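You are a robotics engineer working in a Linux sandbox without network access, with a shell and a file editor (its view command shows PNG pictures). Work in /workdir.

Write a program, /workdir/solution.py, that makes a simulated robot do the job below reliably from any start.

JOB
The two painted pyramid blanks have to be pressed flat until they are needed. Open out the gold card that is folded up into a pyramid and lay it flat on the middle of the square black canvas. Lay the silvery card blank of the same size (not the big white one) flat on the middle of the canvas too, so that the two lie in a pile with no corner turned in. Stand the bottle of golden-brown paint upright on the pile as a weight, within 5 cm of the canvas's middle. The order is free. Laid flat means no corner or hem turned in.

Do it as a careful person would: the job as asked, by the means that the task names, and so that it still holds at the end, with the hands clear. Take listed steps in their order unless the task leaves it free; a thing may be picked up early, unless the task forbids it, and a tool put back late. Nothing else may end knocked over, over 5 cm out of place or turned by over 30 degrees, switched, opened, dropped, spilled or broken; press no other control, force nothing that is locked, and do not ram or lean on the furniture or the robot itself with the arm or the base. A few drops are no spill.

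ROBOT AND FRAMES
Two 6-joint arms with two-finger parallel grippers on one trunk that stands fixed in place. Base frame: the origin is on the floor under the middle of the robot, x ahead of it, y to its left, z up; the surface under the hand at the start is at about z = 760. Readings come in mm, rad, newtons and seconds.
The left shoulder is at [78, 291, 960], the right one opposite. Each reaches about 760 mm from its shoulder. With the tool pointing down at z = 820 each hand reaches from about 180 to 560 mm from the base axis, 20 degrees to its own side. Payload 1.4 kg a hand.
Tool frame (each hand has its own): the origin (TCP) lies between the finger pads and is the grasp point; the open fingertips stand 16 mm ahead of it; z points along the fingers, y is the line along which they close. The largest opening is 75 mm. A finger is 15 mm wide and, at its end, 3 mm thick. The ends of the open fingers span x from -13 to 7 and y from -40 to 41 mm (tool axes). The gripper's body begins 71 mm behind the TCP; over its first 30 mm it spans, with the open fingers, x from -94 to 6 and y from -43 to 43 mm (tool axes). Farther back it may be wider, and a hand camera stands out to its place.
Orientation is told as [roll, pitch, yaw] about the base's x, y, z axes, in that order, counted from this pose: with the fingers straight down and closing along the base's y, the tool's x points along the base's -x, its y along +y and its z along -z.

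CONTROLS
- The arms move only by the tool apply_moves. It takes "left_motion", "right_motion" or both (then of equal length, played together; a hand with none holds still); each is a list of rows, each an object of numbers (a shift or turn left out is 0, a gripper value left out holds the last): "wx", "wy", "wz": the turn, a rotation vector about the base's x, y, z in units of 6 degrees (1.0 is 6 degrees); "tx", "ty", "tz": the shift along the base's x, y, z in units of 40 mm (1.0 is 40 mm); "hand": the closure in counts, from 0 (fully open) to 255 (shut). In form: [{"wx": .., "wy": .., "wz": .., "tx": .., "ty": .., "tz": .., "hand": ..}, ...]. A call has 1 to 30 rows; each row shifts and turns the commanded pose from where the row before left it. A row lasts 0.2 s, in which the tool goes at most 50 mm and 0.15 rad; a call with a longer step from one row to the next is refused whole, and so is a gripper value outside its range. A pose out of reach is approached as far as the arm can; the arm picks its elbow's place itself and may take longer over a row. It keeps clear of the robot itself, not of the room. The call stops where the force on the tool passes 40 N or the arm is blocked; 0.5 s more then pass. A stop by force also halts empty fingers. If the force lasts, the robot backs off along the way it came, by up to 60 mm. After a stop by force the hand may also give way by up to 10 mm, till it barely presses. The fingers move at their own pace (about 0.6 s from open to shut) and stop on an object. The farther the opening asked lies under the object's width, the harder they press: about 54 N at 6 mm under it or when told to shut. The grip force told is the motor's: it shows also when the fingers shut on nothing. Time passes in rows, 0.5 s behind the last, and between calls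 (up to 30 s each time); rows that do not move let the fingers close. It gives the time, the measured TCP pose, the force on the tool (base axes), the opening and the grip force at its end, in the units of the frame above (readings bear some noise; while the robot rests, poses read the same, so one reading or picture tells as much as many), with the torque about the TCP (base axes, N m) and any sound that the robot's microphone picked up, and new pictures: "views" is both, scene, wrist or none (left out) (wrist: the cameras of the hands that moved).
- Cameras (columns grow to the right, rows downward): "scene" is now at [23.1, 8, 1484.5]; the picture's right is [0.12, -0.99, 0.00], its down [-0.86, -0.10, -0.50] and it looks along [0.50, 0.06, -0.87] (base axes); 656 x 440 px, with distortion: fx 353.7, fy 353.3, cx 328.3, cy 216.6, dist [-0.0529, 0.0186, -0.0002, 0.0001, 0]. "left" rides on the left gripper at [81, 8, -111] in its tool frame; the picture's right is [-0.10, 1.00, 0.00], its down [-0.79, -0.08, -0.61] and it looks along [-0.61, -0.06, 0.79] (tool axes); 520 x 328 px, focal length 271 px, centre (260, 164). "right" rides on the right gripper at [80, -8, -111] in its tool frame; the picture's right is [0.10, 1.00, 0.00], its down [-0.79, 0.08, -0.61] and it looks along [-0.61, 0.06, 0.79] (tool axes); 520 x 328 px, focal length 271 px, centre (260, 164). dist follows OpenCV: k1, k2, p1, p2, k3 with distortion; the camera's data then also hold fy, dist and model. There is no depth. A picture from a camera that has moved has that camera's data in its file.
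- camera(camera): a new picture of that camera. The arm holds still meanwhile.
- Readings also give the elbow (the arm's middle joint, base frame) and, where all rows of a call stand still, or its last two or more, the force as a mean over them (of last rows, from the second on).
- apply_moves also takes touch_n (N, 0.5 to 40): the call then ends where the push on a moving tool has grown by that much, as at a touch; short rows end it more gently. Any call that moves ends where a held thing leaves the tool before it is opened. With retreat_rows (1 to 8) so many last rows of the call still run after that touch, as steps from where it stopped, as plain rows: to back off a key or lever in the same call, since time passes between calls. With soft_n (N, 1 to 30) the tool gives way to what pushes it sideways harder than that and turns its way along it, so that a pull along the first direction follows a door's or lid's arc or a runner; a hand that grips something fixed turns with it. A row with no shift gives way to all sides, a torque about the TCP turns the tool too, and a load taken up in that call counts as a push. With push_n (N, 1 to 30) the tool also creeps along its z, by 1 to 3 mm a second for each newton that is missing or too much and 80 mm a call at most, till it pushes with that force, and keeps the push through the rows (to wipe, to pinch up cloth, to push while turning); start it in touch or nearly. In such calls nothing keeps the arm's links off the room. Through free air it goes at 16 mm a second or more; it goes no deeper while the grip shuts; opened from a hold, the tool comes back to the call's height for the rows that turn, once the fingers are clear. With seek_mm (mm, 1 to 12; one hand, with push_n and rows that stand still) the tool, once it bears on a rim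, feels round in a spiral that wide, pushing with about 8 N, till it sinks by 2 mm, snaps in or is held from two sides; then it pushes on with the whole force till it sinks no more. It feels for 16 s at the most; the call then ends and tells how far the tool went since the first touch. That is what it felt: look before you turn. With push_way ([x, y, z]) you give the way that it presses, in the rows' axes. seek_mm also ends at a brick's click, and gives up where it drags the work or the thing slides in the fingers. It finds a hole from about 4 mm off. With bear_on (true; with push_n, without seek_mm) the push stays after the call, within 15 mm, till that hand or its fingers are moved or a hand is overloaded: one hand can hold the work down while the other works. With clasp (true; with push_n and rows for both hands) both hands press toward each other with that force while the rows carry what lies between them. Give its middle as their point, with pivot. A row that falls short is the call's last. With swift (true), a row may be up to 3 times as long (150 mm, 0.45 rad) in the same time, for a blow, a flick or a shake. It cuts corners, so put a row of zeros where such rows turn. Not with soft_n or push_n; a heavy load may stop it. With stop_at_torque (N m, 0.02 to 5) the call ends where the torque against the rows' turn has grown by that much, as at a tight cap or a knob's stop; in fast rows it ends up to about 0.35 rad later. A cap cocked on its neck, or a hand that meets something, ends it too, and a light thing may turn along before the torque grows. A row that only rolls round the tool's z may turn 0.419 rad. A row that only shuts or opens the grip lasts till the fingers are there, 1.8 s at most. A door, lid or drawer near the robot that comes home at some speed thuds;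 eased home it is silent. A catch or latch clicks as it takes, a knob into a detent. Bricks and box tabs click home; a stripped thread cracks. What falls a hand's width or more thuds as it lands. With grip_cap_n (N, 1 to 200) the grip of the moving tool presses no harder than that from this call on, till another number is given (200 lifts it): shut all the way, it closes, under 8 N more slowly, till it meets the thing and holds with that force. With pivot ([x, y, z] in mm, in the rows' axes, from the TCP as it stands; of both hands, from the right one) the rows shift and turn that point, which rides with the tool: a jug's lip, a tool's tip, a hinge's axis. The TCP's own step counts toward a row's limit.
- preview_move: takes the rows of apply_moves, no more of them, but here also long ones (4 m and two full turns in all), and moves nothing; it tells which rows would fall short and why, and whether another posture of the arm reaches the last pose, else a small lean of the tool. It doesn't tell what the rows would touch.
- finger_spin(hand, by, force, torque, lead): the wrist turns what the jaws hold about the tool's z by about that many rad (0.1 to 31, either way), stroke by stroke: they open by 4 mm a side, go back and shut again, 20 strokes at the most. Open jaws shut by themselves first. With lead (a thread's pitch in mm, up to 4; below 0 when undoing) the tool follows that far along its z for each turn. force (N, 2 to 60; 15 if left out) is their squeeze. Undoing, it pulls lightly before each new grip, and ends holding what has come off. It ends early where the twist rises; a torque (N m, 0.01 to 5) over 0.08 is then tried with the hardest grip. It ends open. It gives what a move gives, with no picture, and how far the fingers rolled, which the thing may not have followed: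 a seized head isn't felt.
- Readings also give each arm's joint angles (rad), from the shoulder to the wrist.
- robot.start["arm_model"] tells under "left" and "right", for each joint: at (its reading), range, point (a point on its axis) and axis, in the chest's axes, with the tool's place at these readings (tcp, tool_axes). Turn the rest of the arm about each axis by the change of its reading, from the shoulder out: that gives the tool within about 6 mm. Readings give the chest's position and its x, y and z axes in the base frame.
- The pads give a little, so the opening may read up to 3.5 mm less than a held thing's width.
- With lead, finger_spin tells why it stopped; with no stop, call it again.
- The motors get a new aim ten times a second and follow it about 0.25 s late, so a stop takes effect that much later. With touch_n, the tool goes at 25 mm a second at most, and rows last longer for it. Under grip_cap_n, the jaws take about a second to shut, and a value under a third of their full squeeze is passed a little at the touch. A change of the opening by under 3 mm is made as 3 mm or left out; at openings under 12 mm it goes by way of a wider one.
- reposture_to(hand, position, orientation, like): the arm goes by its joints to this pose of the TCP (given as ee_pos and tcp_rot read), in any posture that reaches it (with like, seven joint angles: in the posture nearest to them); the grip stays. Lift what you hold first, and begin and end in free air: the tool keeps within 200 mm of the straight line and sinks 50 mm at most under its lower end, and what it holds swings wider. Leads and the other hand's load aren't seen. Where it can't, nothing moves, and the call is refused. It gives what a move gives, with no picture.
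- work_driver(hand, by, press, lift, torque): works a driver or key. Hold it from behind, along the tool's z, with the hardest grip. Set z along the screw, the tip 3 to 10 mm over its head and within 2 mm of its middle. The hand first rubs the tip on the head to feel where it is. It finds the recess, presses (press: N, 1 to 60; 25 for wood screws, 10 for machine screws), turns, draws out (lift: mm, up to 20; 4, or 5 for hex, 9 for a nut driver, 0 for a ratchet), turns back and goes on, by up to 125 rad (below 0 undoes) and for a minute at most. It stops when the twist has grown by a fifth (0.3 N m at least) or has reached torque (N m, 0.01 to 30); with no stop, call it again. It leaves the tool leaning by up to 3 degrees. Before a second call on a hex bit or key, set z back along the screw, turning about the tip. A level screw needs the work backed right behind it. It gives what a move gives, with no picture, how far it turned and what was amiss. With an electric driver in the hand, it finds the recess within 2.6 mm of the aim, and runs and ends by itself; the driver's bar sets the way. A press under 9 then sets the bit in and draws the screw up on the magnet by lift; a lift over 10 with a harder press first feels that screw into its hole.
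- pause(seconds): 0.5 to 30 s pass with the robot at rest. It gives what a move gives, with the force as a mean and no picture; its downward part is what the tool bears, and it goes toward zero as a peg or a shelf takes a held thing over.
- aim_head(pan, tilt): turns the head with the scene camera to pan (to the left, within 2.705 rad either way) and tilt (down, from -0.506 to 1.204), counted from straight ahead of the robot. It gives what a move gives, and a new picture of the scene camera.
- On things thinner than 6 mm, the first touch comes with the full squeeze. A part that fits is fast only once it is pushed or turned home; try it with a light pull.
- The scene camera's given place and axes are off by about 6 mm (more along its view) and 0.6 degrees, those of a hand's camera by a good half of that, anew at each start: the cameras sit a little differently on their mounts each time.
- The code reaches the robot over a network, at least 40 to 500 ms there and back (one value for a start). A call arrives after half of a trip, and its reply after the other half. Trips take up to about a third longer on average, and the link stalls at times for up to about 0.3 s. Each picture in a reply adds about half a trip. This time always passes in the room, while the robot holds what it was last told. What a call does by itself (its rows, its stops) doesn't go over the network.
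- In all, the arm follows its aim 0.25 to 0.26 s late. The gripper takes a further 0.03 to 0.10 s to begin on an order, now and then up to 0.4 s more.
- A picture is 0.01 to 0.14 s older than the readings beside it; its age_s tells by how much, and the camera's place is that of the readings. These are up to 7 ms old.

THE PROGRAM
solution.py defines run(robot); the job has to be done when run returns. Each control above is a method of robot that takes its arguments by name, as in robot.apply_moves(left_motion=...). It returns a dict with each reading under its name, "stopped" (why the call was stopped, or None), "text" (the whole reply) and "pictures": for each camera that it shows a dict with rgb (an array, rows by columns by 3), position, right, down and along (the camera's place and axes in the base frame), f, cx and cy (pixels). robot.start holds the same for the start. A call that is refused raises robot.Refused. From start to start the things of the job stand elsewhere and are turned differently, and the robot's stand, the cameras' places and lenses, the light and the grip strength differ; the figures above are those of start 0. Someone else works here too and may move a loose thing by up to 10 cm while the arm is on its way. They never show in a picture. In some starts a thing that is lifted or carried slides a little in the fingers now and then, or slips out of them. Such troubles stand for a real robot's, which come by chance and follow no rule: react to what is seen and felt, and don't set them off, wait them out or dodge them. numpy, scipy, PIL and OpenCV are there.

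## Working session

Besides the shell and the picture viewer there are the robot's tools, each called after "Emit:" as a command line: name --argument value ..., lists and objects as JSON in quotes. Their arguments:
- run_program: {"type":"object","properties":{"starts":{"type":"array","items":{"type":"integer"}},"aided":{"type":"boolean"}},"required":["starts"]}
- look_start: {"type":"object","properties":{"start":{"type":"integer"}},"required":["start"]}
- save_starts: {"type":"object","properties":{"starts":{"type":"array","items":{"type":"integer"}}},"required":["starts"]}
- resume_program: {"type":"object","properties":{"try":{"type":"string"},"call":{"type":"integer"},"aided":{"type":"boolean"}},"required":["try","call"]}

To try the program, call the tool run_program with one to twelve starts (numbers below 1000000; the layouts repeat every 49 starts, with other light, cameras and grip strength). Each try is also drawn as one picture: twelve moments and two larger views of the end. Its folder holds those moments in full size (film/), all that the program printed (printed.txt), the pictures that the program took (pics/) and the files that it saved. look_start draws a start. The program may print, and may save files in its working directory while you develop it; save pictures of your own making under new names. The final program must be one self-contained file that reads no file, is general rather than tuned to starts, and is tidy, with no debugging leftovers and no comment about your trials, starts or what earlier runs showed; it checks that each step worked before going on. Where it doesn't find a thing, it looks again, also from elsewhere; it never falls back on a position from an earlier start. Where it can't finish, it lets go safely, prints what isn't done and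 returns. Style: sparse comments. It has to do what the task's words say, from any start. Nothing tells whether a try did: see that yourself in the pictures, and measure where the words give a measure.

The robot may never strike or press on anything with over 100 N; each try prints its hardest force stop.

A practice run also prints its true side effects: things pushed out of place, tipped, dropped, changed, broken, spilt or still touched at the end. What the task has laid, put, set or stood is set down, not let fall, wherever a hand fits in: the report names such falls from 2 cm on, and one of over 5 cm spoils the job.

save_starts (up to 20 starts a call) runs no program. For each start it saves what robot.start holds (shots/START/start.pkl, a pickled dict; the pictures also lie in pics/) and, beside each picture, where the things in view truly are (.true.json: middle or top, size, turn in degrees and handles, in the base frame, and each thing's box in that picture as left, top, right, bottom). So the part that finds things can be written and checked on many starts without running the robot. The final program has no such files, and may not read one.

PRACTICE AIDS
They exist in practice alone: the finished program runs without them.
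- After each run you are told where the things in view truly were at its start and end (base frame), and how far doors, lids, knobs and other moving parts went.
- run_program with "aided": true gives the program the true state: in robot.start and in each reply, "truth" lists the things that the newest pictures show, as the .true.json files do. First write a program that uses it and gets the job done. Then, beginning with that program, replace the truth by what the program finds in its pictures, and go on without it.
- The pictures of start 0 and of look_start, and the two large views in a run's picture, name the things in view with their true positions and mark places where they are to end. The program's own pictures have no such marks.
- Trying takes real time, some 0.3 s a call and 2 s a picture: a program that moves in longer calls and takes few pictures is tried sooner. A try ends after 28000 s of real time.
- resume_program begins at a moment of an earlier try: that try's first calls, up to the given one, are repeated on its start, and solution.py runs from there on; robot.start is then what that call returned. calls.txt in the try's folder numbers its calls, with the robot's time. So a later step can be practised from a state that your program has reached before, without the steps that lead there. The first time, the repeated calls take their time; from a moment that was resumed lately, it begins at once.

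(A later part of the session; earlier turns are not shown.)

```bash
cd /workdir && cat src/e_job.py
```

```text
from d_plan import *

TRAVEL_Z = 945.0
SCOOP_OPENING = 30.0
SCOOP_TIP = np.array([5, -SCOOP_OPENING / 2 - 1.5, 16])
SCOOP_ROLLS = (90, 95, 86)
APEX_BITE, APEX_LIFT, LAYING_TILT = 25.0, 60.0, 68.0
LIGHT_GRIPS, FULL_GRIP = (5, 3.5, 6.5), 200
PAD = np.array([-4.0, 0.0, 7.0])
SHUT_FINGERS = np.array([[6, 0, 20], [6, -48, -71], [6, 48, -71]], float)
STILL = np.zeros(3)
PEEK = GOLD = TRACE = lambda *words: None  #dev


class Job:
    def __init__(self, robot):
        self.robot, self.body = robot, Body(robot)
        self.left, self.right = self.body.left, self.body.right
        self.last = self.refuted = None
        self.mount, self.failed_leans = {}, []
        self.felt_table, self.slack = TABLE_Z + 4, 14.0
        self.scoop_rolls, self.light_grips = cycle(SCOOP_ROLLS), cycle(LIGHT_GRIPS)

    # Moving and feeling

    def must(self, done):
        if not done:
            raise Trouble("a move was stopped")

    def other_hand(self, arm):
        other = self.right if arm is self.left else self.left
        return hand_obstacle(other, *other.pose())

    def travel(self, goals, **options):
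        """Goes up, over and down to the poses."""
        paths = {}
        for arm, (p, R) in goals.items():
            rises = (arm.line(top, step=25) for top in arm.points_over(arm.pose()[0], TRAVEL_Z))
            path = next(filter(None, rises), [arm.q])
            for top in arm.points_over(p, TRAVEL_Z):
                q = arm.solve(top, R)
                descent = q is not None and arm.line(p, q=q)
                if descent:
                    paths[arm] = path + arm.swing(q, path[-1]) + descent
                    break
            else:
                raise Trouble("a place is out of reach")
        self.must(self.body.play(paths, **options))

    def withdraw(self, *arms, back=0):
        """Takes the hands to their rests; where they are in each other's way, they first edge apart."""
        for _ in range(5):
            try:
                return self.travel({arm: self.rest_pose(arm, back) for arm in arms})
            except Trouble:
                for arm in arms:
                    ways = hand_balls(arm, *arm.pose())[:, None] - self.other_hand(arm)[:, :3]
                    away = min(ways.reshape(-1, 3), key=np.linalg.norm)
                    self.body.play({arm: arm.line(arm.pose()[0] + at_height(capped(away, 35), 12)) or [arm.q]})
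        raise Trouble("a hand cannot be withdrawn")

    def rest_pose(self, arm, back):
        side = 1 if arm is self.left else -1
        return np.array([260 - back, side * 470, 1050]), tool(side * 35, 15)

    def height(self, arm):
        return arm.measured(self.body.reply)[0][2]

    def touch_down(self, arm, press, **options):
        """Lowers the hand till it stops sinking, and leaves it told to go deeper by press."""
        lag = np.inf
        for _ in range(24):
            before = self.height(arm)
            if not self.body.shift(arm, -7 * UP, step=7.5) and not self.body.reply["stopped"]:
                raise Trouble("the hand cannot sink")
            level = self.height(arm)
            held = level - arm.pose()[0][2] - lag
            if before - level < 2.5 and held > 6:
                break
            lag = min(lag, level - arm.pose()[0][2])
        else:
            raise Trouble("no surface is felt")
        self.body.shift(arm, (held - press) * UP, step=5, rest=1, **options)
        for _ in range(3):
            if self.height(arm) > level + 0.8:
                self.body.shift(arm, -2 * UP, rest=1, **options)
        TRACE("touch", arm.side, "tip z", round(level + 16 * arm.pose()[1][2, 2]), "lag", round(lag), "held", round(held), "now", round(self.height(arm) - level, 1))  #dev
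        return level

    def creep(self, arm, way, level):
        """Slides a fingertip over the table in short steps, easing off where it sticks and sinking where it floats."""
        def behind():
            return (arm.pose()[0] - arm.measured(self.body.reply)[0]) @ way / np.linalg.norm(way)

        steps, usual = int(np.linalg.norm(way) / 6) + 1, behind()
        log = []  #dev
        for _ in range(steps):
            rise = 2.0 if behind() > usual + 4.5 else -1.5 if self.height(arm) > level + 0.8 else 0.0
            self.must(self.body.shift(arm, way / steps + rise * UP, step=4))
            log.append("%.0f/%.1f/%.0f" % (behind() - usual, self.height(arm) - level, np.linalg.norm(self.body.reply["right_contact_force"])))  #dev
        TRACE("creep", *log)  #dev

    # Looking

    def survey(self):
        """Clears the hands away and finds the things, if need be with the head turned elsewhere."""
        for back, pan, tilt in ((0, 0.0, 0.95), (60, -0.25, 0.85), (60, 0.25, 1.05)):
            self.withdraw(self.left, self.right, back=back)
            self.robot.aim_head(pan=pan, tilt=tilt)
            scene = self.look()
            if not scene.missing():
                self.last = scene
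                return scene
        raise Trouble("not found: " + ", ".join(scene.missing()))

    def picture(self):
        return self.robot.camera(camera="scene")["pictures"]["scene"]

    def look(self):
        return Scene(self.picture(), self.last, self.refuted)

    def hand_view(self, arm):
        reply = self.body.reply
        return View(reply["pictures"][arm.side], arm.measured(reply)[1] @ self.mount.get(arm, STILL))

    def lower_finger(self, arm, behind=0.0):
        """The point of the lower finger's tip that the hand's camera sees."""
        p, R = arm.measured(self.body.reply)
        return p + R @ [5, -self.body.opening(arm) / 2 - 1.5, 16 - behind]

    def learn_mount(self, arm):
        """Finds how the hand's camera sits from where the lower fingertip shows."""
        view, tip = View(self.body.reply["pictures"][arm.side]), self.lower_finger(arm)
        pixel = find_fingertip(view, tip, self.lower_finger(arm, 40))
        if pixel is not None:
            ray = view.ray(pixel)
            seen = view.origin + ray * np.linalg.norm(tip - view.origin) / np.linalg.norm(ray)
            self.mount[arm] = (tip - seen) @ arm.measured(self.body.reply)[1]
        TRACE("mount", np.round(self.mount.get(arm, 0), 1))  #dev

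    # Drawing the silver blank onto the canvas, with the pyramid riding on it

    def approach(self, corner, crease):
        return crease + np.clip(wrap(self.right.bearing(corner) - crease), -18, 18)

    def room_needed(self, scene, corner, crease):
        """The least shift of the silver blank that lets a finger get at its corner past the canvas."""
        rim = to_points(complex(*corner[:2]) + Carry.RIM * unit(crease))

        def cost(shift):
            lane = corner + shift - np.outer(np.arange(0, 61, 10), heading(self.approach(corner + shift, crease)))
            blocked = max(scene.on_canvas(lane).max() + 16, 0)
            reach = flat_distance(corner + shift, self.right.points[0])
            if not shift.any():
                return 1000 * (blocked + max(reach - 675, 0))
            return (np.linalg.norm(shift) + 20 * blocked + 3 * max(scene.on_canvas(rim + shift).max() + 10, 0)
                    + shortfall(scene.free_space(rim + shift).min(), 15)
                    + 2 * max(reach - 650, 0))

        return min(grid(np.arange(-40, 111, 10.0), np.arange(-100, 101, 10.0), [0]), key=cost)

    def fetch_cards(self, scene):
        body = self.body
        corner, crease = scene.on_silver(-CARD_HALF, -CARD_HALF), wrap(scene.silver[2] + 45)
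        room = self.room_needed(scene, corner, crease)
        az = self.approach(corner + room, crease)
        carry = Carry(scene, self.right, corner + room, crease, az)
        TRACE("room", room.round(), "az", round(az), "bottle gap", round(carry.bottle_gap), (carry.turns[::6] + crease).round(), carry.report)  #dev
        if carry.bottle_gap < 25 and self.move_bottle_aside(scene, carry.swept):
            return
        self.pin_silver(scene, room)
        pixel = self.hover_at_corner(corner + room, crease, self.scoop_stance(corner + room, az), not room.any())
        try:
            level = self.scoop_corner(pixel, crease, az)
            self.must(body.shift(self.left, 50 * UP))
            self.withdraw(self.left)
            self.draw_silver(scene, carry, level + 20)
        finally:
            self.release_card(self.right)

    def release_card(self, arm):
        self.body.shift(arm, 2 * UP, hand=counts(16), rest=3)
        self.body.shift(arm, -40 * heading(azimuth(arm.pose()[1][:, 2])) + 4 * UP, step=10)

    def pin_silver(self, scene, room):
        """Pins the blank with the left hand; if room is needed before its corner, both hands draw it back."""
        spots = {self.left: scene.on_silver(-70, 64)}
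        if room.any():
            spots[self.right] = scene.on_silver(-66, -66)
        goals = {}
        for arm, spot in spots.items():
            tips = spot + np.array([60 * UP, STILL, room + 12 * heading(scene.silver[2]), room + 60 * UP])
            tools = [tool(arm.bearing(spot), tilt, 90) for tilt in (40, 46, 52, 58)]
            stances = [Stance(spot, R, tips - 16 * R[:, 2], 2 * rank) for rank, R in enumerate(tools)]
            R = choose_stance(scene, arm, stances, bottle_obstacle(scene.bottle)).R
            goals[arm] = spot - 16 * R[:, 2] + 42 * UP, R
        self.travel(goals, hand=SHUT)
        for arm in spots:
            level = self.touch_down(arm, 8)
        if room.any():
            self.felt_table = level + 16 * self.right.pose()[1][2, 2] + TABLE_Z - spots[self.right][2]
            self.must(self.body.play({arm: arm.line(arm.pose()[0] + room, step=8) for arm in spots}))
            self.body.shift(self.right, 45 * UP)

    def scoop_stance(self, corner, az):
        """The steeper the finger, the lower is its tip's upper edge, which has to pass under the corner."""
        roll, tip = next(self.scoop_rolls), at_height(corner + 32 * heading(az), TABLE_Z)
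        stances = [tool(az, tilt, roll) for tilt in (42, 45, 48, 51, CARRY_TILT)]
        return next((R for R in stances if self.right.solve(tip - R @ SCOOP_TIP, R) is not None), stances[-1])

    def hover_at_corner(self, corner, crease, R, from_afar):
        """Holds the open right hand over the blank's corner; gives the corner's pixel in the hand's picture."""
        arm, corner = self.right, corner + (self.felt_table - TABLE_Z) * UP
        hover = corner - R @ SCOOP_TIP - 25 * heading(azimuth(R[:, 2])) + 32 * UP
        options = dict(hand=counts(SCOOP_OPENING), rest=2, views="wrist")
        if from_afar:
            self.travel({arm: (hover, R)}, **options)
        else:
            self.must(self.body.slide(arm, hover, R, **options))
        self.learn_mount(arm)
        pixel = find_corner(self.hand_view(arm), corner, crease)
        if pixel is None:
            raise Trouble("the silver card's corner is not where it was")
        TRACE("hover corner", (self.hand_view(arm).hit(pixel, corner[2] + 2) - corner).round())  #dev
        return pixel

    def scoop_corner(self, pixel, crease, az):
        """Slides the right hand's lower finger under the corner and shuts; gives the hand's height on the table."""
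        body, arm, view = self.body, self.right, self.hand_view(self.right)
        ahead, aside = heading(az), heading(az + 90)
        miss = view.hit(pixel, self.felt_table + 3) - self.lower_finger(arm)
        for attempt in range(4):
            body.shift(arm, at_height(miss - 15 * ahead + 5.5 * aside, -5 if attempt == 0 else 0), step=8)
            level = self.touch_down(arm, 4, views="wrist")
            finger, close = self.lower_finger(arm), self.hand_view(arm)
            self.felt_table, corner = finger[2], view.hit(pixel, finger[2] + 2)
            seen = find_corner(close, corner, crease)
            if seen is not None and flat_distance(close.hit(seen, corner[2]), corner) < 18:
                view, pixel, corner = close, seen, close.hit(seen, corner[2])
            miss = corner - finger
            TRACE("miss ahead %.1f aside %.1f" % (miss @ ahead, miss @ aside), view is close)  #dev
            if 5 < miss @ ahead < 26 and abs(miss @ aside + 5.5) < 3:
                break
            body.shift(arm, 22 * UP, step=10)
        else:
            raise Trouble("the finger did not come to the silver card's corner")
        self.creep(arm, (miss @ ahead + 9) * ahead, level)
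        self.must(body.shift(arm, 5 * ahead + 3 * UP, step=4))
        (p, steep), flat = arm.pose(), tool(az, CARRY_TILT, 90)
        turned = (steep - flat) @ SCOOP_TIP
        self.must(body.slide(arm, p + turned + 9 * ahead + 3 * UP, flat, step=6))
        body.shift(arm, 4 * UP, hand=SHUT, rest=4)
        TRACE("grip", body.opening(arm))  #dev
        if not self.holds_card(arm):
            raise Trouble("the silver card's corner was missed")
        return level + turned[2]

    def holds_card(self, arm):
        return 0.15 < self.body.opening(arm) < 6

    def check_unmoved(self, scene):
        view = View(self.picture())
        for name, before, now in (("canvas", scene.canvas, find_canvas(view, scene.canvas)),
                                  ("bottle", scene.bottle, find_bottle(view, TABLE_Z))):
            if now is not None and 25 < flat_distance(now, before) < 130:
                raise Trouble(f"the {name} has been moved")

    def draw_silver(self, scene, carry, z):
        body, arm = self.body, self.right
        self.check_unmoved(scene)
        self.must(body.slide(arm, at_height(arm.pose()[0], z), step=8))
        p, R = arm.pose()
        path = [arm.q]
        for grip, turn in zip(carry.grips, carry.turns):
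            path += arm.line(p + grip - at_height(carry.grips[0], CARRY_Z), rot_z(turn) @ R, 16, path[-1]) or []
        cut = CUT.pop() if CUT else 1  #dev
        path = path[:int(len(path) * cut)]  #dev
        drawn = body.play({arm: path}, rest=1)
        drawn = drawn and cut == 1  #dev
        turn = wrap(azimuth(arm.pose()[1][:, 2]) - azimuth(R[:, 2]))
        scene.silver[:2] = (arm.pose()[0] + rot_z(turn) @ (at_height(scene.silver, 0) - p))[:2]
        scene.silver[2] += turn
        TRACE("carried", body.opening(arm))  #dev
        if not drawn or not self.holds_card(arm):
            raise Trouble("the silver card was not brought all the way")
        scene = self.look()
        if scene.silver is not None and 8 < np.linalg.norm(scene.miss(scene.silver)) < 60:
            body.shift(arm, scene.miss(scene.silver), step=8)

    # Pressing and sliding the cards

    def finger_stance(self, scene, arm, spots, merits, way=STILL, *obstacles):
        """A good spot of the cards for the shut fingers, and a stance in which they can slide it the given way."""
        side, stances = 1 if arm is self.right else -1, []
        leans = list(product((30, 40, 20, 50, 58), (20, 40, 0, -20, 65, 90), (90, -90)))
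        for index in best_apart(spots, merits):
            spot = spots[index]
            low = at_height(spot, scene.surface(spot) - 10)
< truncated lines 299-373 >
... gold blank's apex through its notch, and for laying the blank on the middle."""
        side, facing = 1 if arm is self.right else -1, scene.gold[2] + 180

        def best(tilt, choices):
            stances = [Stance(apex, tool(az, tilt, side * 90),
                              apex + np.array([APEX_LIFT * UP, APEX_BITE * heading(az), -35 * heading(az)]), dislike)
                       for apex, az, dislike in choices]
            return choose_stance(scene, arm, stances, bottle_obstacle(scene.bottle), self.other_hand(arm))

        def dislike(turn):
            """Little turning is best, square to the canvas, with the silver blank showing in the notch."""
            notch = scene.gold[2] + turn
            askew, apart = wrap(notch - scene.canvas[2], 90), wrap(notch - scene.silver[2])
            return abs(turn) / 15 + abs(askew) / 5 + shortfall(abs(apart), 45) / 3

        taking = best(CARRY_TILT, [(scene.on_gold(0, 0), facing + skew, abs(skew)) for skew in range(-30, 31, 10)])
        az = azimuth(taking.R[:, 2])
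        return taking, best(LAYING_TILT, [(scene.middle + 42 * UP - APEX_OFFSET * heading(facing + turn), az + turn,
                                           dislike(turn)) for turn in range(-130, 131, 10)])

    def grip_apex(self, scene, arm, stance):
        """Feels for the ground in the notch, and from there slips the lower finger under the apex."""
        body, ahead = self.body, heading(azimuth(stance.R[:, 2]))
        lane = stance.spot + self.look_closely(scene, arm, stance) + np.outer(np.linspace(-35, APEX_BITE, 6), ahead)
        step_up = scene.on_canvas(lane[0]) < 10 and scene.on_canvas(lane[-1]) > -10
        self.must(body.slide(arm, at_height(lane[0], CANVAS_Z + 110), hand=counts(40)))
        self.must(body.slide(arm, at_height(lane[0], CANVAS_Z + 55), step=10))
        level = self.touch_down(arm, 2)
        lane[:, 2] = level + max(scene.gold[3] - 32, 5) + step_up * (CANVAS_Z - TABLE_Z)
        for point in lane:
            body.settle(arm, point)
            TRACE("lane", (arm.measured(body.reply)[0] - point).round(), SPY[0])  #dev
        body.grip(arm, counts(40), rest=1, views="wrist")  #dev
        body.shift(arm, 2 * UP, hand=SHUT, rest=4)
        TRACE("grip", body.opening(arm))  #dev
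        if not self.holds_card(arm):
            raise Trouble("the gold card's apex was missed")

    def carry_gold(self, scene):
        body, facing = self.body, scene.gold[2] + 180
        arm = min(self.left, self.right, key=lambda arm: abs(wrap(facing - arm.bearing(scene.on_gold(0, 0)))))
        taking, laying = self.apex_stances(scene, arm)
        way = np.linspace(taking.spot, laying.spot, 12)
        TRACE("carry gold", arm.side, round(azimuth(taking.R[:, 2])), round(azimuth(laying.R[:, 2])), np.round(COST))  #dev
        near = min(flat_distance(apex, scene.bottle) for apex in way) < CREASE + BOTTLE_RADIUS
        if near and self.move_bottle_aside(scene, np.r_[way, scene.pile().reshape(-1, 3)]):
            return
        try:
            self.grip_apex(scene, arm, taking)
            goal = laying.spot + (APEX_BITE - 13) * heading(azimuth(laying.R[:, 2]))
            self.must(body.slide(arm, at_height(arm.pose()[0], goal[2] + APEX_LIFT), step=12))
            TRACE("lifted", GOLD(self))  #dev
            self.must(body.slide(arm, goal + APEX_LIFT * UP, laying.R, step=20))
            TRACE("over", GOLD(self))  #dev
            if not self.holds_card(arm):
                raise Trouble("the gold card was not brought all the way")
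            self.must(body.slide(arm, goal, step=8))
            TRACE("down", GOLD(self))  #dev
            scene.gold[:3] = at_height(laying.spot, azimuth(laying.R @ taking.R.T @ heading(scene.gold[2])))
        finally:
            self.release_card(arm)

    # The bottle

    def bottle_stances(self, scene, goal):
        """The right hand's orientations for taking the bottle and for setting it down at the goal."""
        def stance(foot, tilt):
            cap, az = foot + CAP_Z * UP, self.right.bearing(foot)
            places = np.array([cap + 45 * UP, cap + 20 * heading(az)])
            stances = [Stance(foot, tool(az + turn, tilt), places, abs(turn) / 6) for turn in range(-30, 61, 15)]
            return choose_stance(scene, self.right, stances, self.other_hand(self.right)).R

        for tilt in (30, 38, 46, 54, 60, 64, 68, 72, 76):
            try:
                return stance(scene.bottle, tilt), stance(goal, tilt)
            except Trouble:
                continue
        raise Trouble("the bottle is out of reach")

    def take_bottle(self, scene, R):
        """Nears the bottle's cap look by look and grips it."""
        body, arm, cap = self.body, self.right, scene.cap()
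        stages = [(15, 90), (8, 0)] if scene.fallen else [(20, 65), (12, 25)] + [(7, 0)] * 5
        self.travel({arm: (cap - R @ PAD - 140 * R[:, 2], R)}, hand=0, rest=2, views="wrist")
        if arm not in self.mount:
            self.learn_mount(arm)
        for doubt, short in stages:
            shift = cap_shift(self.hand_view(arm), cap, scene.bottle_axes, doubt)
            if shift is None or np.linalg.norm(shift) > 3 * doubt:
                self.refuted = None if scene.fallen else scene.bottle
                raise Trouble("the bottle is not where it was")
            cap = cap + shift
            goal = cap - R @ PAD - short * R[:, 2]
            miss = goal - arm.measured(body.reply)[0]
            TRACE("bottle tilt", round(np.degrees(np.arccos(-R[2, 2]))), "miss", (miss @ R).round(), round(MATCH[-1], 2))  #dev
            if not short and (abs(miss @ R) < (3, 4, 4)).all():
                break
            if np.linalg.norm(miss) > 15:
                self.must(body.shift(arm, miss, step=10 + short / 8))
            if not short:
                body.settle(arm, goal)
            body.grip(arm, 0, rest=1, views="wrist")
        body.grip(arm, SHUT, rest=4)
        TRACE("cap", body.opening(arm))  #dev
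        if not self.holds_bottle():
            raise Trouble("the bottle's cap was missed")

    def holds_bottle(self):
        return 28 < self.body.opening(self.right) < 42 and self.body.reply["right_finger_force"] > 1

    def bottle_route(self, scene, goal):
        """Places for the bottle's foot: close over the table and the pile, and round other things."""
        shares = np.linspace(0, 1, 25)[:, None]
        straight = scene.bottle + shares * (goal - scene.bottle)
        bow = np.sin(np.pi * shares) * heading(azimuth(goal - scene.bottle) + 90)
        for width in (0, 30, -30, 60, -60, 100, -100):
            feet = straight + width * bow
            free = scene.free_space(feet)
            if free.min() >= min(BOTTLE_RADIUS + 10, free[0] - 5, free[-1] - 5):
                feet[:, 2] = np.interp(scene.on_canvas(feet), (-110, -70), (TABLE_Z, CANVAS_Z + 5)) + 18
                return feet
        return np.array([at_height(foot, CLUTTER_TOP + 16) for foot in straight])

    def carry_bottle(self, places, tools):
        """Carries the bottle through the poses; if the left hand is in the way, that one gives way."""
        arm = self.right
        for _ in range(2):
            ahead, path = np.linalg.norm(places - arm.pose()[0], axis=1).argmin(), [arm.q]
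            for place, R in zip(places[ahead:], tools[ahead:]):
                path += arm.line(place, R, 20, path[-1]) or []
            if self.body.play({arm: path}, grip_cap_n=FULL_GRIP):
                return self.holds_bottle()
            if self.body.reply["stopped"] or not self.holds_bottle():
                break
            self.withdraw(self.left)
            places = places + 25 * UP
        return False

    def release_bottle(self):
        """Sets the bottle down if it is still held, and backs off it."""
        body, arm = self.body, self.right
        for _ in range(4):
            try:
                if self.holds_bottle():
                    self.touch_down(arm, 3)
                    body.grip(arm, counts(48))
                break
            except Trouble:
                self.withdraw(self.left)
                body.shift(arm, -12 * heading(arm.bearing(arm.pose()[0])))
        body.grip(arm, 0, rest=2, grip_cap_n=FULL_GRIP)
        if self.height(arm) < TRAVEL_Z - 20:
            body.shift(arm, -55 * arm.pose()[1][:, 2], step=12)

    def lead_bottle(self, scene, caps, tools, squeeze=FULL_GRIP):
        """Takes the bottle, leads its cap through the places with the hand in the orientations, and sets it down."""
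        body, arm = self.body, self.right
        try:
            self.take_bottle(scene, tools[0])
            places = arm.measured(body.reply)[0] + caps - scene.cap() - (tools - tools[0]) @ PAD
            lifted = body.slide(arm, places[0], step=8, rest=2, grip_cap_n=squeeze) and self.holds_bottle()
            sag = np.clip(arm.pose()[0][2] - self.height(arm), 0, 14)
            carried = lifted and self.carry_bottle(places + sag * UP, tools)
            TRACE("bottle over", body.opening(arm), "sag", round(sag), round(arm.pose()[0][2] - self.height(arm)), "true", PEEK(self))  #dev
            if not carried:
                raise Trouble("the bottle was not brought all the way")
            body.settle(arm, at_height(places[-1], self.height(arm)))
        finally:
            self.release_bottle()

    def move_bottle(self, scene, goal):
        first, final = self.bottle_stances(scene, goal)
        feet = self.bottle_route(scene, goal)
        self.lead_bottle(scene, feet + CAP_Z * UP, between(first, final, len(feet)))

    def stand_bottle_up(self, scene):
        """Lifts the fallen bottle in so light a grip that it swings upright, and stands it clear of the canvas."""
        cap, az = scene.cap(), azimuth(scene.bottle_axes[:, 2])
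        top = at_height(cap, TABLE_Z + CAP_Z + 20)
        goal = top + max(scene.on_canvas(cap) + 60, 0) * heading(azimuth(cap - scene.middle))
        tools = [tool(az + turn, tilt) for turn, tilt in product((0, 180), range(-20, 46, 5))]
        stances = [Stance(cap, R, np.array([cap - 140 * R[:, 2], cap, goal]), 60 * abs(R[2, 0] + 0.3)) for R in tools]
        R = choose_stance(scene, self.right, stances, self.other_hand(self.right)).R
        self.lead_bottle(scene, np.linspace(top, goal, 5), np.array([R] * 5), next(self.light_grips))

    def move_bottle_aside(self, scene, busy):
        """Stands the bottle on a free place far from the busy points; False if it has no better place."""
        spots = grid(np.arange(330, 720, 15.0), np.arange(-450, 0, 15.0), [TABLE_Z])
        to_busy = np.linalg.norm(spots[:, None, :2] - busy[:, :2], axis=-1).min(1)
        merit = (2 * np.minimum(to_busy, 140) + 3 * np.minimum(scene.free_space(spots), 75)
                 + 3 * np.minimum(-scene.on_canvas(spots), 75) - 0.2 * np.linalg.norm(spots - scene.bottle, axis=1)
                 - 3 * np.maximum(np.linalg.norm((spots - self.right.points[0])[:, :2], axis=1) - 620, 0))
        goal = spots[merit.argmax()]
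        TRACE("aside to", goal)  #dev
        if flat_distance(goal, scene.bottle) < 25:
            return False
        self.move_bottle(scene, goal)
        return True

    def weigh_down(self, scene):
        """Holds the springy gold blank flat by a face off the bottle's way, and stands the bottle over its apex."""
        goal = at_height((scene.gold[:2] + scene.middle[:2]) / 2, CANVAS_Z + 2)
        feet, R = self.bottle_route(scene, goal)[-7::2], self.bottle_stances(scene, goal)[1]
        ways = np.array([180, 155, 205, 110, 250, 90, 270])
        spots = np.array([scene.on_gold(az, 72 / np.cos(np.radians(wrap(az, 90)))) for az in ways])
        merits = -abs(ways - 180) / 6 - 3 * shortfall(scene.on_canvas(spots), 20)
        stance = self.finger_stance(scene, self.left, spots, merits, STILL,
                                    bottle_obstacle(feet), hand_obstacle(self.right, feet + CAP_Z * UP, R))
        self.finger_on(scene, self.left, stance, 5)
        self.move_bottle(scene, goal)

    # The whole job

    def undone(self, scene):
        """What is not as the job asks."""
        checks = {f"the {name} card is not on the canvas's middle": np.linalg.norm(scene.miss(blank)) > self.slack + 14
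                  for name, blank in (("gold", scene.gold), ("silver", scene.silver))}
        checks["the gold card does not lie flat"] = scene.gold[3] > FLAT_HEIGHT
        checks["the bottle does not stand on the canvas's middle"] = flat_distance(scene.bottle, scene.middle) > 38
        checks["the bottle is not upright"] = scene.fallen
        return [words for words, failed in checks.items() if failed]

    def next_step(self, scene):
        to_gold, to_silver = scene.miss(scene.gold), scene.miss(scene.silver)
        piled = scene.on_canvas(scene.gold) > 50 and flat_distance(scene.gold, scene.silver) < 80
        if scene.fallen:
            return self.stand_bottle_up(scene)
        in_the_way = scene.on_canvas(scene.bottle) > -BOTTLE_RADIUS
        if in_the_way and self.move_bottle_aside(scene, scene.pile().reshape(-1, 3)):
            return
        if np.linalg.norm(to_silver) > 45 and not piled:
            spots, margins = self.bare_silver(scene, to_silver)
            if margins.max() > 18:
                return self.slide_by(scene, self.right, spots, 2 * margins, to_silver)
            return self.fetch_cards(scene)
        if scene.gold[3] > OPEN_HEIGHT:
            return self.open_gold(scene)
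        apart, together = to_gold - to_silver, (to_gold + to_silver) / 2
        if np.linalg.norm(apart) > 70:
            return self.carry_gold(scene)
        leg = first_leg(scene, apart)
        pins, margins = self.bare_silver(scene, STILL, leg)
        if np.linalg.norm(apart) > self.slack + 10 and margins.max() > 14:
            TRACE("pin", (pins[margins.argmax()] - scene.middle).round(), round(margins.max()), "apart", apart.round(), np.round(LEGS))  #dev
            self.slack = min(self.slack + 3, 32)
            return self.slide_gold_alone(scene, leg, pins, margins)
        if np.linalg.norm(together) > self.slack:
            self.slack = min(self.slack + 3, 32)
            return self.slide_by(scene, self.left, *self.gold_spots(scene, together, False), together)
        return self.weigh_down(scene)


def run(robot):
    job, undone, troubles, weighings = Job(robot), ["the things were not found"], 0, 0
    for steps_left in range(20, -1, -1):
        try:
            scene = job.survey()
            undone = job.undone(scene)
            if flat_distance(scene.bottle, scene.middle) < 45:
                weighings += 1
            if not undone or weighings > 2 or not steps_left or troubles > 7:
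                break
            job.next_step(scene)
        except (Trouble, robot.Refused) as trouble:
            print("Trouble:", trouble)
            troubles += 1
            if troubles > 9:
                break
    print("Not done: " + "; ".join(undone) if undone else "Done.")
```

```bash
cd /workdir && sed -n 295,378p src/e_job.py
```

```text
        leans = list(product((30, 40, 20, 50, 58), (20, 40, 0, -20, 65, 90), (90, -90)))
        for index in best_apart(spots, merits):
            spot = spots[index]
            low = at_height(spot, scene.surface(spot) - 10)
            for rank, (tilt, turn, roll) in enumerate(leans):
                R = tool(arm.bearing(spot) + side * turn, tilt, side * roll)
                places = np.array([spot + 60 * UP, low, low + way]) - 16 * R[:, 2]
                failures = sum(np.vdot(R, failed) > 2.97 for failed in self.failed_leans)
                dislike = merits.max() - merits[index] + rank / 3.6 + 5 * max(tilt - 40, 0) + 25 * failures
                stances.append(Stance(spot, R, places, dislike))
        return choose_stance(scene, arm, stances, bottle_obstacle(scene.bottle), self.other_hand(arm), *obstacles)

    def look_closely(self, scene, arm, stance):
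        """Brings the shut hand near a spot of the cards; gives how far that spot shows from where it was."""
        spot, R = stance.spot, stance.R
        over = spot + 30 * UP - 16 * R[:, 2]
        backs = (120, 60, 0) if R[2, 2] < -0.7 else (0, 60)
        lookouts = [at_height(over + 45 * R[:, 0] - back * R[:, 2], CANVAS_Z + 165) for back in backs]
        lookout = next((point for point in lookouts if arm.solve(point, R) is not None), over + 60 * UP)
        self.travel({arm: (lookout, R)}, hand=SHUT, rest=2, views="wrist")
        faces = np.array([face for face in scene.pile() if flat_distance(face[0], spot) < 180])
        shift = cards_shift(self.hand_view(arm), faces, spot, lookout + SHUT_FINGERS @ R.T)
        TRACE("gold shift", arm.side, "stance", round(azimuth(R[:, 2]) - arm.bearing(spot)), round(np.degrees(np.arccos(-R[2, 2]))), None if shift is None else shift.round(), "spot", (spot - scene.middle)[:2].round(), "cost", np.round(COST), round(MATCH[-1], 2))  #dev
        if shift is None or np.linalg.norm(shift) > 50:
            raise Trouble("the cards are not where they were")
        return at_height(shift, 0)

    def finger_on(self, scene, arm, stance, press):
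        """Presses the shut fingers down on the cards."""
        body, spot, R = self.body, stance.spot, stance.R
        self.failed_leans.append(R)
        over = spot + 30 * UP - 16 * R[:, 2] + self.look_closely(scene, arm, stance)
        self.must(body.play({arm: arm.line(at_height(over, max(over[2], CANVAS_Z + 125)))}))
        self.must(body.slide(arm, over))
        self.must(body.slide(arm, at_height(over, scene.surface(spot) + 28 - 16 * R[2, 2]), step=7))
        self.touch_down(arm, press)
        self.failed_leans.pop()

    def slide_by(self, scene, arm, spots, merits, way):
        self.finger_on(scene, arm, self.finger_stance(scene, arm, spots, merits, way), 7)
        start = arm.measured(self.body.reply)[0]  #dev
        self.must(self.body.shift(arm, way, step=6))
        TRACE("slid", way.round(), (arm.measured(self.body.reply)[0] - start).round())  #dev

    def open_gold(self, scene):
        """A press on its middle face, just behind the apex, spreads the pyramid."""
        stance = self.finger_stance(scene, self.left, scene.on_gold(180, 18)[None], np.zeros(1))
        self.finger_on(scene, self.left, stance, 8)

    def gold_spots(self, scene, way, alone):
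        """Spots for sliding the gold blank, alone or with the silver one, and their merits."""
        spots = np.array([scene.on_gold(az, radius) for az in range(60, 301, 15) for radius in range(30, 101, 10)])
        over_silver = on_blank(scene.silver, spots)
        if alone:
            along = np.array([on_blank(scene.silver, spots + share * way) for share in np.linspace(0, 1, 5)])
            over_silver = np.maximum(-along.max(0), np.minimum(along.min(0), 20))
        margins = [over_silver, on_blank(scene.gold, spots), scene.on_canvas(spots), scene.on_canvas(spots + way)]
        off_best = np.linalg.norm(spots - scene.on_gold(180, 40), axis=1)
        return spots, 3 * np.minimum(np.min(margins, 0), 25) - off_best / 2

    def bare_silver(self, scene, way, gold_way=STILL):
        """Spots of the silver blank, and by how much each stays on the canvas and beside the gold blank."""
        spots = np.array([scene.on_silver(x, y) for x, y in grid(*[np.arange(-96, 97, 8)] * 2)])
        margins = [on_blank(scene.silver, spots), scene.on_canvas(spots), scene.on_canvas(spots + way)]
        margins += [-on_blank(scene.gold, spots - share * gold_way) for share in (0, 0.5, 1)]
        return spots, np.min(margins, 0)

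    def slide_gold_alone(self, scene, way, pins, margins):
        """The right hand pins the silver blank while the left one slides the gold one over it."""
        spots, merits = self.gold_spots(scene, way, True)
        coming = self.finger_stance(scene, self.left, spots, merits, way)
        left_hand = hand_obstacle(self.left, coming.places, coming.R)
        self.finger_on(scene, self.right, self.finger_stance(scene, self.right, pins, 4 * margins, STILL, left_hand), 9)
        self.slide_by(scene, self.left, spots, merits, way)

    # Carrying the opened gold blank by itself, if it has stayed behind

    def apex_stances(self, scene, arm):
        """Stances for gripping the gold blank's apex through its notch, and for laying the blank on the middle."""
        side, facing = 1 if arm is self.right else -1, scene.gold[2] + 180

        def best(tilt, choices):
            stances = [Stance(apex, tool(az, tilt, side * 90),
                              apex + np.array([APEX_LIFT * UP, APEX_BITE * heading(az), -35 * heading(az)]), dislike)
```

```bash
cd /workdir && cat src/c_find.py
```

```text
from b_view import *

TABLE_Z = 760.0
CANVAS_Z = 776.0
CANVAS_HALF = 135.0
CARD_HALF = 108.0
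APEX_OFFSET = 16.0
CREASE = CARD_HALF * np.sqrt(2)
PYRAMID_HEIGHT, OPEN_HEIGHT, FLAT_HEIGHT = 88.0, 62.0, 20.0
BOTTLE_RADIUS = 32.0
BOTTLE = ((32, 0, 32, 50), (32, 50, 29, 62), (29, 62, 19, 73), (18.5, 80, 18.5, 99))
CAP_Z = 91.0
STAND_FRONT, STAND_TOP = 170.0, 870.0
STAND = grid((0, STAND_FRONT), (-390, 390), [STAND_TOP])[[0, 1, 3, 2]]
TABLE_AREA = grid(np.arange(200, 900, 6.0), np.arange(-520, 520, 6.0))
MATCH = []  #dev


def spokes(poses, degrees, radius, z):
    """Points round each pose's (x, y) at the given angles."""
    turn = np.radians(degrees)
    x, y = poses[:, :1] + radius * np.cos(turn), poses[:, 1:2] + radius * np.sin(turn)
    return np.stack(np.broadcast_arrays(x, y, z), -1)


def blank_shape(poses, base):
    """A blank's three faces; a pose is x, y, the way to its notch and the height of its apex."""
    height = np.clip(poses[:, 3:], 0, PYRAMID_HEIGHT)
    radius = np.sqrt(CREASE ** 2 - height ** 2)
    spread = 2 * np.degrees(np.arcsin(CARD_HALF / radius))
    corners = spokes(poses, poses[:, 2:3] + 180 + spread * [-1.5, -0.5, 0.5, 1.5], radius, base)
    apex = np.c_[poses[:, :2], base + height][:, None].repeat(3, 1)
    return np.stack([apex, corners[:, :3], corners[:, 1:]], 2)


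def blank_outline(pose):
    faces = blank_shape(pose[None], 0.0)[0, ..., :2]
    return np.r_[faces[0, :2], faces[:, 2]]


def on_blank(pose, points):
    """How far inside a blank's outline the points lie; negative outside."""
    outline = np.float32(blank_outline(pose))
    depths = [cv2.pointPolygonTest(outline, point, True) for point in points[..., :2].reshape(-1, 2).tolist()]
    return np.reshape(depths, points.shape[:-1])


def canvas_shape(poses):
    rim = poses[:, 2:3] + [45, 135, 225, 315]
    return np.stack([spokes(poses, rim, CANVAS_HALF * np.sqrt(2), z) for z in (TABLE_Z, CANVAS_Z)], 1)


def inside_canvas(canvas, points):
    """How far inside the canvas's rim the points lie; negative outside."""
    return CANVAS_HALF - abs((points[..., :2] - canvas[:2]) @ rot_z(canvas[2])[:2, :2]).max(-1)


def resting_level(canvas, poses):
    """The height of blanks' feet on the table, on the canvas or part way up."""
    return np.interp(inside_canvas(canvas, poses), (-60, 40), (TABLE_Z, CANVAS_Z)) + 3


def resting_blanks(canvas, poses):
    return blank_shape(poses, resting_level(canvas, poses)[:, None])


def bottle_shape(feet, axes, eye):
    """Outlines of the bottle's round parts (radius and height of foot and top) as the eye sees them."""
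    way, origin = ((feet - eye)[:, None] @ axes)[:, 0], np.zeros((len(feet), 2))
    away, distance = np.degrees(np.arctan2(way[:, 1:2], way[:, :1])), np.hypot(way[:, :1], way[:, 1:2])
    faces, shares = [], np.linspace(-1, 1, 8)
    for wide, low, narrow, high in BOTTLE:
        slope = (-(way[:, 2:] + low) * (wide - narrow) / (high - low) - wide) / distance
        edge = np.degrees(np.arccos(np.clip(slope, -0.7, 0.7)))
        far, near = away + edge * shares, away + 180 - (180 - edge) * shares
        top = spokes(origin, np.where(way[:, 2:] + high < 0, far, near), narrow, high)
        foot = spokes(origin, np.where(way[:, 2:] + low < 0, near, far), wide, low)
        faces.append(np.concatenate([top, foot[:, ::-1]], 1))
    return np.stack(faces, 1) @ axes.swapaxes(1, 2)[:, None] + feet[:, None, None]


def bottle_frames(poses, base):
    """The middle of a resting bottle's foot, and its axes; a pose is x, y and its lean about x and y."""
    axes = rot(np.radians(np.c_[poses[:, 2:], np.zeros(len(poses))]))
    rims = np.reshape(BOTTLE, (-1, 2))
    drop = np.c_[np.linalg.norm(axes[:, :2, 2], axis=1), -axes[:, 2, 2]] @ rims.T
    return np.c_[poses[:, :2], base + drop.max(1)], axes


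def sides(faces):
    """Sides of convex pixel polygons, with their outward normals and lengths."""
    along = np.roll(faces, -1, 2) - faces
    length = np.linalg.norm(along, axis=-1, keepdims=True) + 1e-6
    normal = along[..., ::-1] * np.float32([1, -1]) / length
    return along, normal * np.sign((normal * faces * length).sum((2, 3), keepdims=True)), length


def covered(pixels, faces):
    normal = sides(faces)[1]
    offset = (normal * faces).sum(-1).reshape(len(faces), -1, 1)
    depth = normal.reshape(len(faces), -1, 2) @ pixels.swapaxes(1, 2) - offset
    return (depth.reshape(*faces.shape[:3], -1) < 0).all(2).any(1)


def outline_match(view, image, faces, gap, hidden=None):
    """How clearly some layer of the image is lighter inside the shapes' outlines than outside, from -1 to 1."""
    faces = np.float32(view.project(faces))
    along, normal, length = (part[:, :, :, None] for part in sides(faces))
    count = max(2, int((16 if gap > 2 else 32) / faces.shape[2]))
    points = faces[:, :, :, None] + along * np.float32(np.arange(count) + 0.5)[:, None] / count
    inner, outer = ((points + way * gap * normal).reshape(len(faces), -1, 2) for way in (-1, 1))
    weight = length.repeat(count, 3).reshape(len(faces), -1) * ~covered(outer, faces)
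    whole = weight.sum(1)
    weight = weight * (abs(outer / view.centre - 1).max(-1) < 0.98)
    if hidden is not None:
        weight = weight * (1 - np.maximum(sample(hidden, outer), sample(hidden, inner)))
    step = np.tanh(np.atleast_3d(sample(image, inner) - sample(image, outer)).max(-1))
    return ((step * weight).sum(1) + 0.3 * (whole - weight.sum(1))) / whole


def best_fit(match, poses, jitter, least=-np.inf, gaps=(6, 5, 4, 3, 2.5, 2, 1.5, 1.5)):
    """Refines the most promising poses; gives the best, or None if it matches too little."""
    random = np.random.default_rng(0)
    for i, gap in enumerate(gaps):
        scores = np.concatenate([match(part, gap) for part in np.array_split(poses, len(poses) // 1000 + 1)])
        order = np.argsort(-scores)
        kept = poses[order[:max(10, 200 >> i)]]
        trials = kept.repeat(1000 // len(kept), 0)
        poses = np.r_[kept, trials + random.normal(size=trials.shape) * jitter * 0.68 ** i]
    MATCH.append(scores.max())  #dev
    return kept[0] if scores.max() > least else None


def scatter(view, likely, z, near, reach, count, *ranges):
    """Random poses whose middles show where the picture is likely, within reach of near if that is given."""
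    spots = TABLE_AREA if near is None else near[:2] + grid(*[np.arange(-reach, reach, 4.0)] * 2)
    good = sample(np.float32(likely), view.project(np.c_[spots, np.full(len(spots), z)])) > 0.5
    spots = spots[good] if good.any() else spots
    random = np.random.default_rng(1)
    return np.column_stack([spots[random.integers(len(spots), size=count)]]
                           + [random.uniform(low, high, count) for low, high in ranges])


def find_canvas(view, last=None):
    """The canvas's x, y and turn, or None."""
    red, green = view.channel(RED), view.channel(GREEN)
    black = -np.clip(np.maximum((red - 80) / 30, (red - green - 15) / 20), 0, 2.5)
    hidden = np.maximum(view.mask(STAND), (green > 110) & (green > 0.8 * red))

    def match(poses, gap):
        moved = 0 if last is None else np.linalg.norm(poses[:, :2] - last[:2], axis=1)
        return outline_match(view, black, canvas_shape(poses), gap, hidden) - np.minimum(moved / 1500, 0.05)

    poses = scatter(view, cv2.dilate(black, np.ones((91, 91))) > -0.5, CANVAS_Z, None, 0, 30000, (0, 90))
    return best_fit(match, np.r_[poses, around(last, (8, 8, 3))], (6, 6, 3), 0.42)


def around(pose, spread, count=3000):
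    """Random poses near one that is known, if any is."""
    if pose is None:
        return np.empty((0, len(spread)))
    return np.random.default_rng(5).normal(pose, spread, (count, len(spread)))


def goldness(view, canvas):
    """How much yellower than the canvas's grey the picture is; 0 where it is red or glares."""
    red, green, blue = (view.channel(weights, 1.0) for weights in (RED, GREEN, BLUE))
    grey = view.mask(canvas_shape(canvas[None])) * (red < 90)
    cast = ((grey * green).sum() + 1) / ((grey * blue).sum() + 1)
    yellow = np.log((green + 10) / (cast * blue + 10)) / 0.07
    return np.maximum(np.min([yellow, (green - 0.6 * red) / 18, (254 - blue) / 10], 0), 0)


def find_gold(view, canvas, hidden, last=None):
    """The gold blank's pose, or None."""
    gold = goldness(view, canvas)
    image = gold + np.clip((view.channel(GREEN) - 110) / 120, 0, 0.4)

    def match(poses, gap):
        faces = resting_blanks(canvas, poses)
        paleness = shortfall(sample(gold, view.project(faces.mean(2))).max(1), 1)
        closed_again = last is not None and last[3] < OPEN_HEIGHT and poses[:, 3] > OPEN_HEIGHT
        return outline_match(view, image, faces, gap, hidden) - 0.3 * paleness - 0.15 * closed_again

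    likely = cv2.dilate(cv2.blur(gold, (5, 5)), np.ones((13, 13))) > 1
    poses = scatter(view, likely, TABLE_Z + 50, None, 0, 30000, (0, 360), (0, 100))
    pose = best_fit(match, np.r_[poses, around(last, (20, 20, 8, 25))], (6, 6, 4, 6), 0.4)
    return pose if pose is None else np.r_[pose[:3], np.clip(pose[3], 0, PYRAMID_HEIGHT)]


def seam_darkness(view, pose, az, base):
    """How much darker than both its sides the pyramid's ridge towards az is."""
    shares = np.linspace(0.5, 0.9, 12)[:, None, None]
    ridge = at_height(pose, base + pose[3]) + shares * (125 * heading(az) - pose[3] * UP)
    light = sample(view.channel(GREEN), view.project(ridge + np.linspace(-21, 21, 15)[:, None] * heading(az + 90)))
    return np.median(np.minimum(light[:, :4].max(1), light[:, -4:].max(1)) - light[:, 4:-4].min(1))


def find_silver(view, canvas, hidden, gold, last=None):
    """The silver blank's pose, or None; where its notch is covered, it is taken to point as it last did."""
    light, hidden = view.channel(GREEN) / 50, np.maximum(hidden, view.mask(resting_blanks(canvas, gold[None])))

    def match(poses, gap):
        score = outline_match(view, light, resting_blanks(canvas, poses), gap, hidden)
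        if last is not None:
            score += np.interp(np.linalg.norm(poses[:, :2] - last[:2], axis=1), (15, 200), (0.1, 0.04))
            score -= np.interp(abs(wrap(poses[:, 2] - last[2])), (30, 70), (0, 0.06))
        return score

    poses = scatter(view, view.channel(GREEN - 0.6 * RED) > 0, CANVAS_Z, gold, 170, 35000, (0, 360), (0, 0))
    poses = np.r_[poses, around(last, (15, 15, 6, 0)), around(last, (60, 60, 25, 0), 6000)]
    return best_fit(match, poses, (6, 6, 3, 0), 0.45)


def bottleness(view):
    """The bottle is darker than the cards and dishes, and less red than the table."""
    red, green = view.channel(RED), view.channel(GREEN)
    return np.dstack([-red / 50, np.minimum((green + 8) / (red + 8), 0.75) / 0.3])


def bottle_match(view, base):
    """A measure of how well poses fit the bottle with a black cap and golden-brown paint."""
    image, colours = bottleness(view), cv2.GaussianBlur(view.rgb, (0, 0), 1.2)

    def match(poses, gap):
        feet, axes = bottle_frames(poses, base)
        cap, paint = (sample(colours, view.project(feet + z * axes[..., 2] + up * UP)) for z, up in ((92, 6), (48, 0)))
        flaws = np.clip(cap[:, 0] / 60 - 1, 0, 1) + np.clip(4 * paint[:, 2] / (paint[:, 1] + 5) - 2.8, 0, 1)
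        return outline_match(view, image, bottle_shape(feet, axes, view.origin), gap) - flaws / 2

    return match


def find_bottle(view, base, near=None):
    """The upright bottle's pose, or None."""
    poses = scatter(view, view.channel(RED) < 80, base + 92, near, 40, 15000, (0, 0), (0, 0))
    return best_fit(bottle_match(view, base), poses, (4, 4, 0, 0), 0.55, (4, 3, 2.5, 2, 1.5, 1.5))


def find_fallen_bottle(view, near):
    """The pose of the bottle where it lies on the table, level or with its cap down, or None."""
    red, green, blue = map(view.channel, (RED, GREEN, BLUE))
    brown = (green > 0.45 * red) & (green < 0.9 * red) & (blue < 0.75 * green)
    x, y, way, lean = scatter(view, brown, TABLE_Z + 33, near, 420, 40000, (0, 2 * np.pi), (86, 108)).T
    poses = np.c_[x - 35 * np.sin(way), y + 35 * np.cos(way), lean * np.cos(way), lean * np.sin(way)]
    match = bottle_match(view, TABLE_Z)

    def lying(poses, gap):
        return match(poses, gap) - np.maximum(abs(np.hypot(*poses[:, 2:].T) - 98) - 8, 0) / 50

    return best_fit(lying, poses, (5, 5, 5, 5), 0.58, (4, 4, 3, 3, 2.5, 2, 1.5, 1.5))


def moved(faces, pivot, moves):
    """The faces under each move: a shift, and a turn in degrees about the pivot."""
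    turned = (faces - pivot).reshape(-1, 3) @ rot(np.radians(moves[:, 3:])).swapaxes(1, 2)
    return (turned + pivot + moves[:, None, :3]).reshape(-1, *faces.shape)


def cards_shift(view, faces, pivot, fingers):
    """How far a point of the cards shows from where it is expected in a hand's picture, or None."""
    image, hidden, spread = view.channel(GREEN) / 50, view.mask(fingers), np.array([20, 20, 10, 3, 3, 4])

    def match(moves, gap):
        score = outline_match(view, image, moved(faces, pivot, moves), gap, hidden)
        return score - 0.05 * ((moves / spread) ** 2).mean(1)

    move = best_fit(match, around(0, spread, 15000), (6, 6, 5, 2, 2, 2), 0.33, (14, 11, 8, 6, 5, 4, 3, 2.5, 2))
    return None if move is None else move[:3]


def cap_shift(view, cap, axes, doubt):
    """How far the bottle's cap shows from where it is expected in a hand's picture, or None."""
    black, paint = -np.log(view.channel(RED) + 15) / 0.7, bottleness(view)
    faces = bottle_shape(cap[None] - CAP_Z * axes[:, 2], axes[None], view.origin)[0]
    upright = axes[2, 2] > 0.5
    spread, share = np.array([doubt, doubt, doubt if upright else 2.5, 3, 3, 3]), upright / 2

    def match(moves, gap):
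        bottle = moved(faces, cap, moves)
        by_cap, by_all = outline_match(view, black, bottle[:, -1:], gap), outline_match(view, paint, bottle, gap)
        return share * by_cap + (1 - share) * by_all - 0.02 * ((moves / spread) ** 2).mean(1)

    move = best_fit(match, around(0, spread, 6000), (4, 4, 4, 2, 2, 2), 0.39 + share / 8, (10, 7, 5, 4, 3, 2, 1.5, 1.5))
    return None if move is None else move[:3]


class Scene:
    """What a picture of the head's camera shows; a thing that is not found is None."""

    def __init__(self, picture, last=None, refuted=None):
        self.view = view = View(picture)
        self.canvas = find_canvas(view, last and last.canvas)
        self.gold = self.silver = self.bottle = None
        if self.canvas is None:
            return
        self.middle = at_height(self.canvas, CANVAS_Z)
        self.place_bottle(refuted)
        hidden = view.mask(STAND, *self.bottle_faces, margin=2)
        self.gold = find_gold(view, self.canvas, hidden, last and last.gold)
        if self.gold is None:
            return
        self.base = resting_level(self.canvas, self.gold)
        self.silver = find_silver(view, self.canvas, hidden, self.gold, last and last.silver)
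        if self.silver is None:
            return
        if self.gold[3] > PYRAMID_HEIGHT - 3:
            self.gold[2] = self.seam(last)
        self.twist = self.gold[2] - self.silver[2]

    def place_bottle(self, refuted):
        """Finds the bottle's foot and axes; it lies on its side if it only seems to stand at the refuted place."""
        view, base, self.bottle_faces = self.view, TABLE_Z, []
        pose = find_bottle(view, base)
        self.fallen = pose is None or (refuted is not None and flat_distance(pose, refuted) < 12)
        if self.fallen:
            pose = find_fallen_bottle(view, self.middle)
        elif self.surface(pose) > TABLE_Z:
            base, pose = CANVAS_Z + 2, find_bottle(view, CANVAS_Z + 2, pose)
        if pose is not None:
            feet, axes = bottle_frames(pose[None], base)
            self.bottle, self.bottle_axes, self.bottle_faces = feet[0], axes[0], bottle_shape(feet, axes, view.origin)

    def cap(self):
        return self.bottle + CAP_Z * self.bottle_axes[:, 2]

    def seam(self, last):
        """The way to the open ridge of the closed pyramid, whose outline does not tell it."""
        ridges = self.gold[2] + np.array([0, 120, 240])
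        if last is not None:
            rode_along = flat_distance(self.gold, last.gold) > 60 and flat_distance(self.gold, self.silver) < 200
            expected = self.silver[2] + last.twist if rode_along else last.gold[2]
            return ridges[abs(wrap(ridges - expected)).argmin()]
        darkness = [seam_darkness(self.view, self.gold, az, self.base) for az in ridges]
        facing = azimuth(self.view.origin[:2] - self.gold[:2])
        return ridges[np.argmax(darkness - abs(wrap(ridges - facing)) / 8)]

    def miss(self, blank):
        """The way from a blank's middle, which lies between its apex and its centre of area, to the canvas's."""
        return at_height(self.middle - at_height(blank, 0) + APEX_OFFSET * heading(blank[2]), 0)

    def pile(self):
        return resting_blanks(self.canvas, np.array([self.gold, self.silver])).reshape(6, 3, 3)

    def missing(self):
        things = {"canvas": self.canvas, "gold card": self.gold, "silver card": self.silver, "bottle": self.bottle}
        return [name for name, pose in things.items() if pose is None]

    def on_canvas(self, points):
        return inside_canvas(self.canvas, points)

    def surface(self, point):
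        return CANVAS_Z if self.on_canvas(point) > 0 else TABLE_Z

    def on_silver(self, x, y):
        """A point of the silver blank, with x towards its notch."""
        point = at_height(self.silver, 0) + rot_z(self.silver[2]) @ [x, y, 0]
        return at_height(point, self.surface(point) + 1)

    def on_gold(self, az, radius):
        """A point of the gold blank; az counts from its notch."""
        height = self.gold[3] * max(1 - radius / CARD_HALF, 0)
        return at_height(self.gold, self.base + height) + radius * heading(self.gold[2] + az)

    @cached_property
    def free_map(self):
        view = self.view
        busy = np.zeros(view.rgb.shape[:2], np.uint8)
        for weights in (GREEN, RED / 2):
            busy |= cv2.morphologyEx(view.channel(weights, 1.0), cv2.MORPH_GRADIENT, np.ones((3, 3))) > 22
        busy = busy * (1 - view.mask(canvas_shape(self.canvas[None]), self.bottle_faces, self.pile(), margin=5))
        spots = grid(np.arange(0, 1100, 5.0), np.arange(-800, 800, 5.0), [TABLE_Z]).reshape(220, 320, 3)
        taken = (sample(busy, view.project(spots)) > 0.5) & (spots[..., 0] > 250)
        return 5 * cv2.distanceTransform(np.uint8(~taken), cv2.DIST_L2, 5)

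    def free_space(self, points):
        """Distance over the table to the nearest thing that is no part of the job."""
        return sample(self.free_map, (points[..., 1::-1] + [800, 0]) / 5)
```

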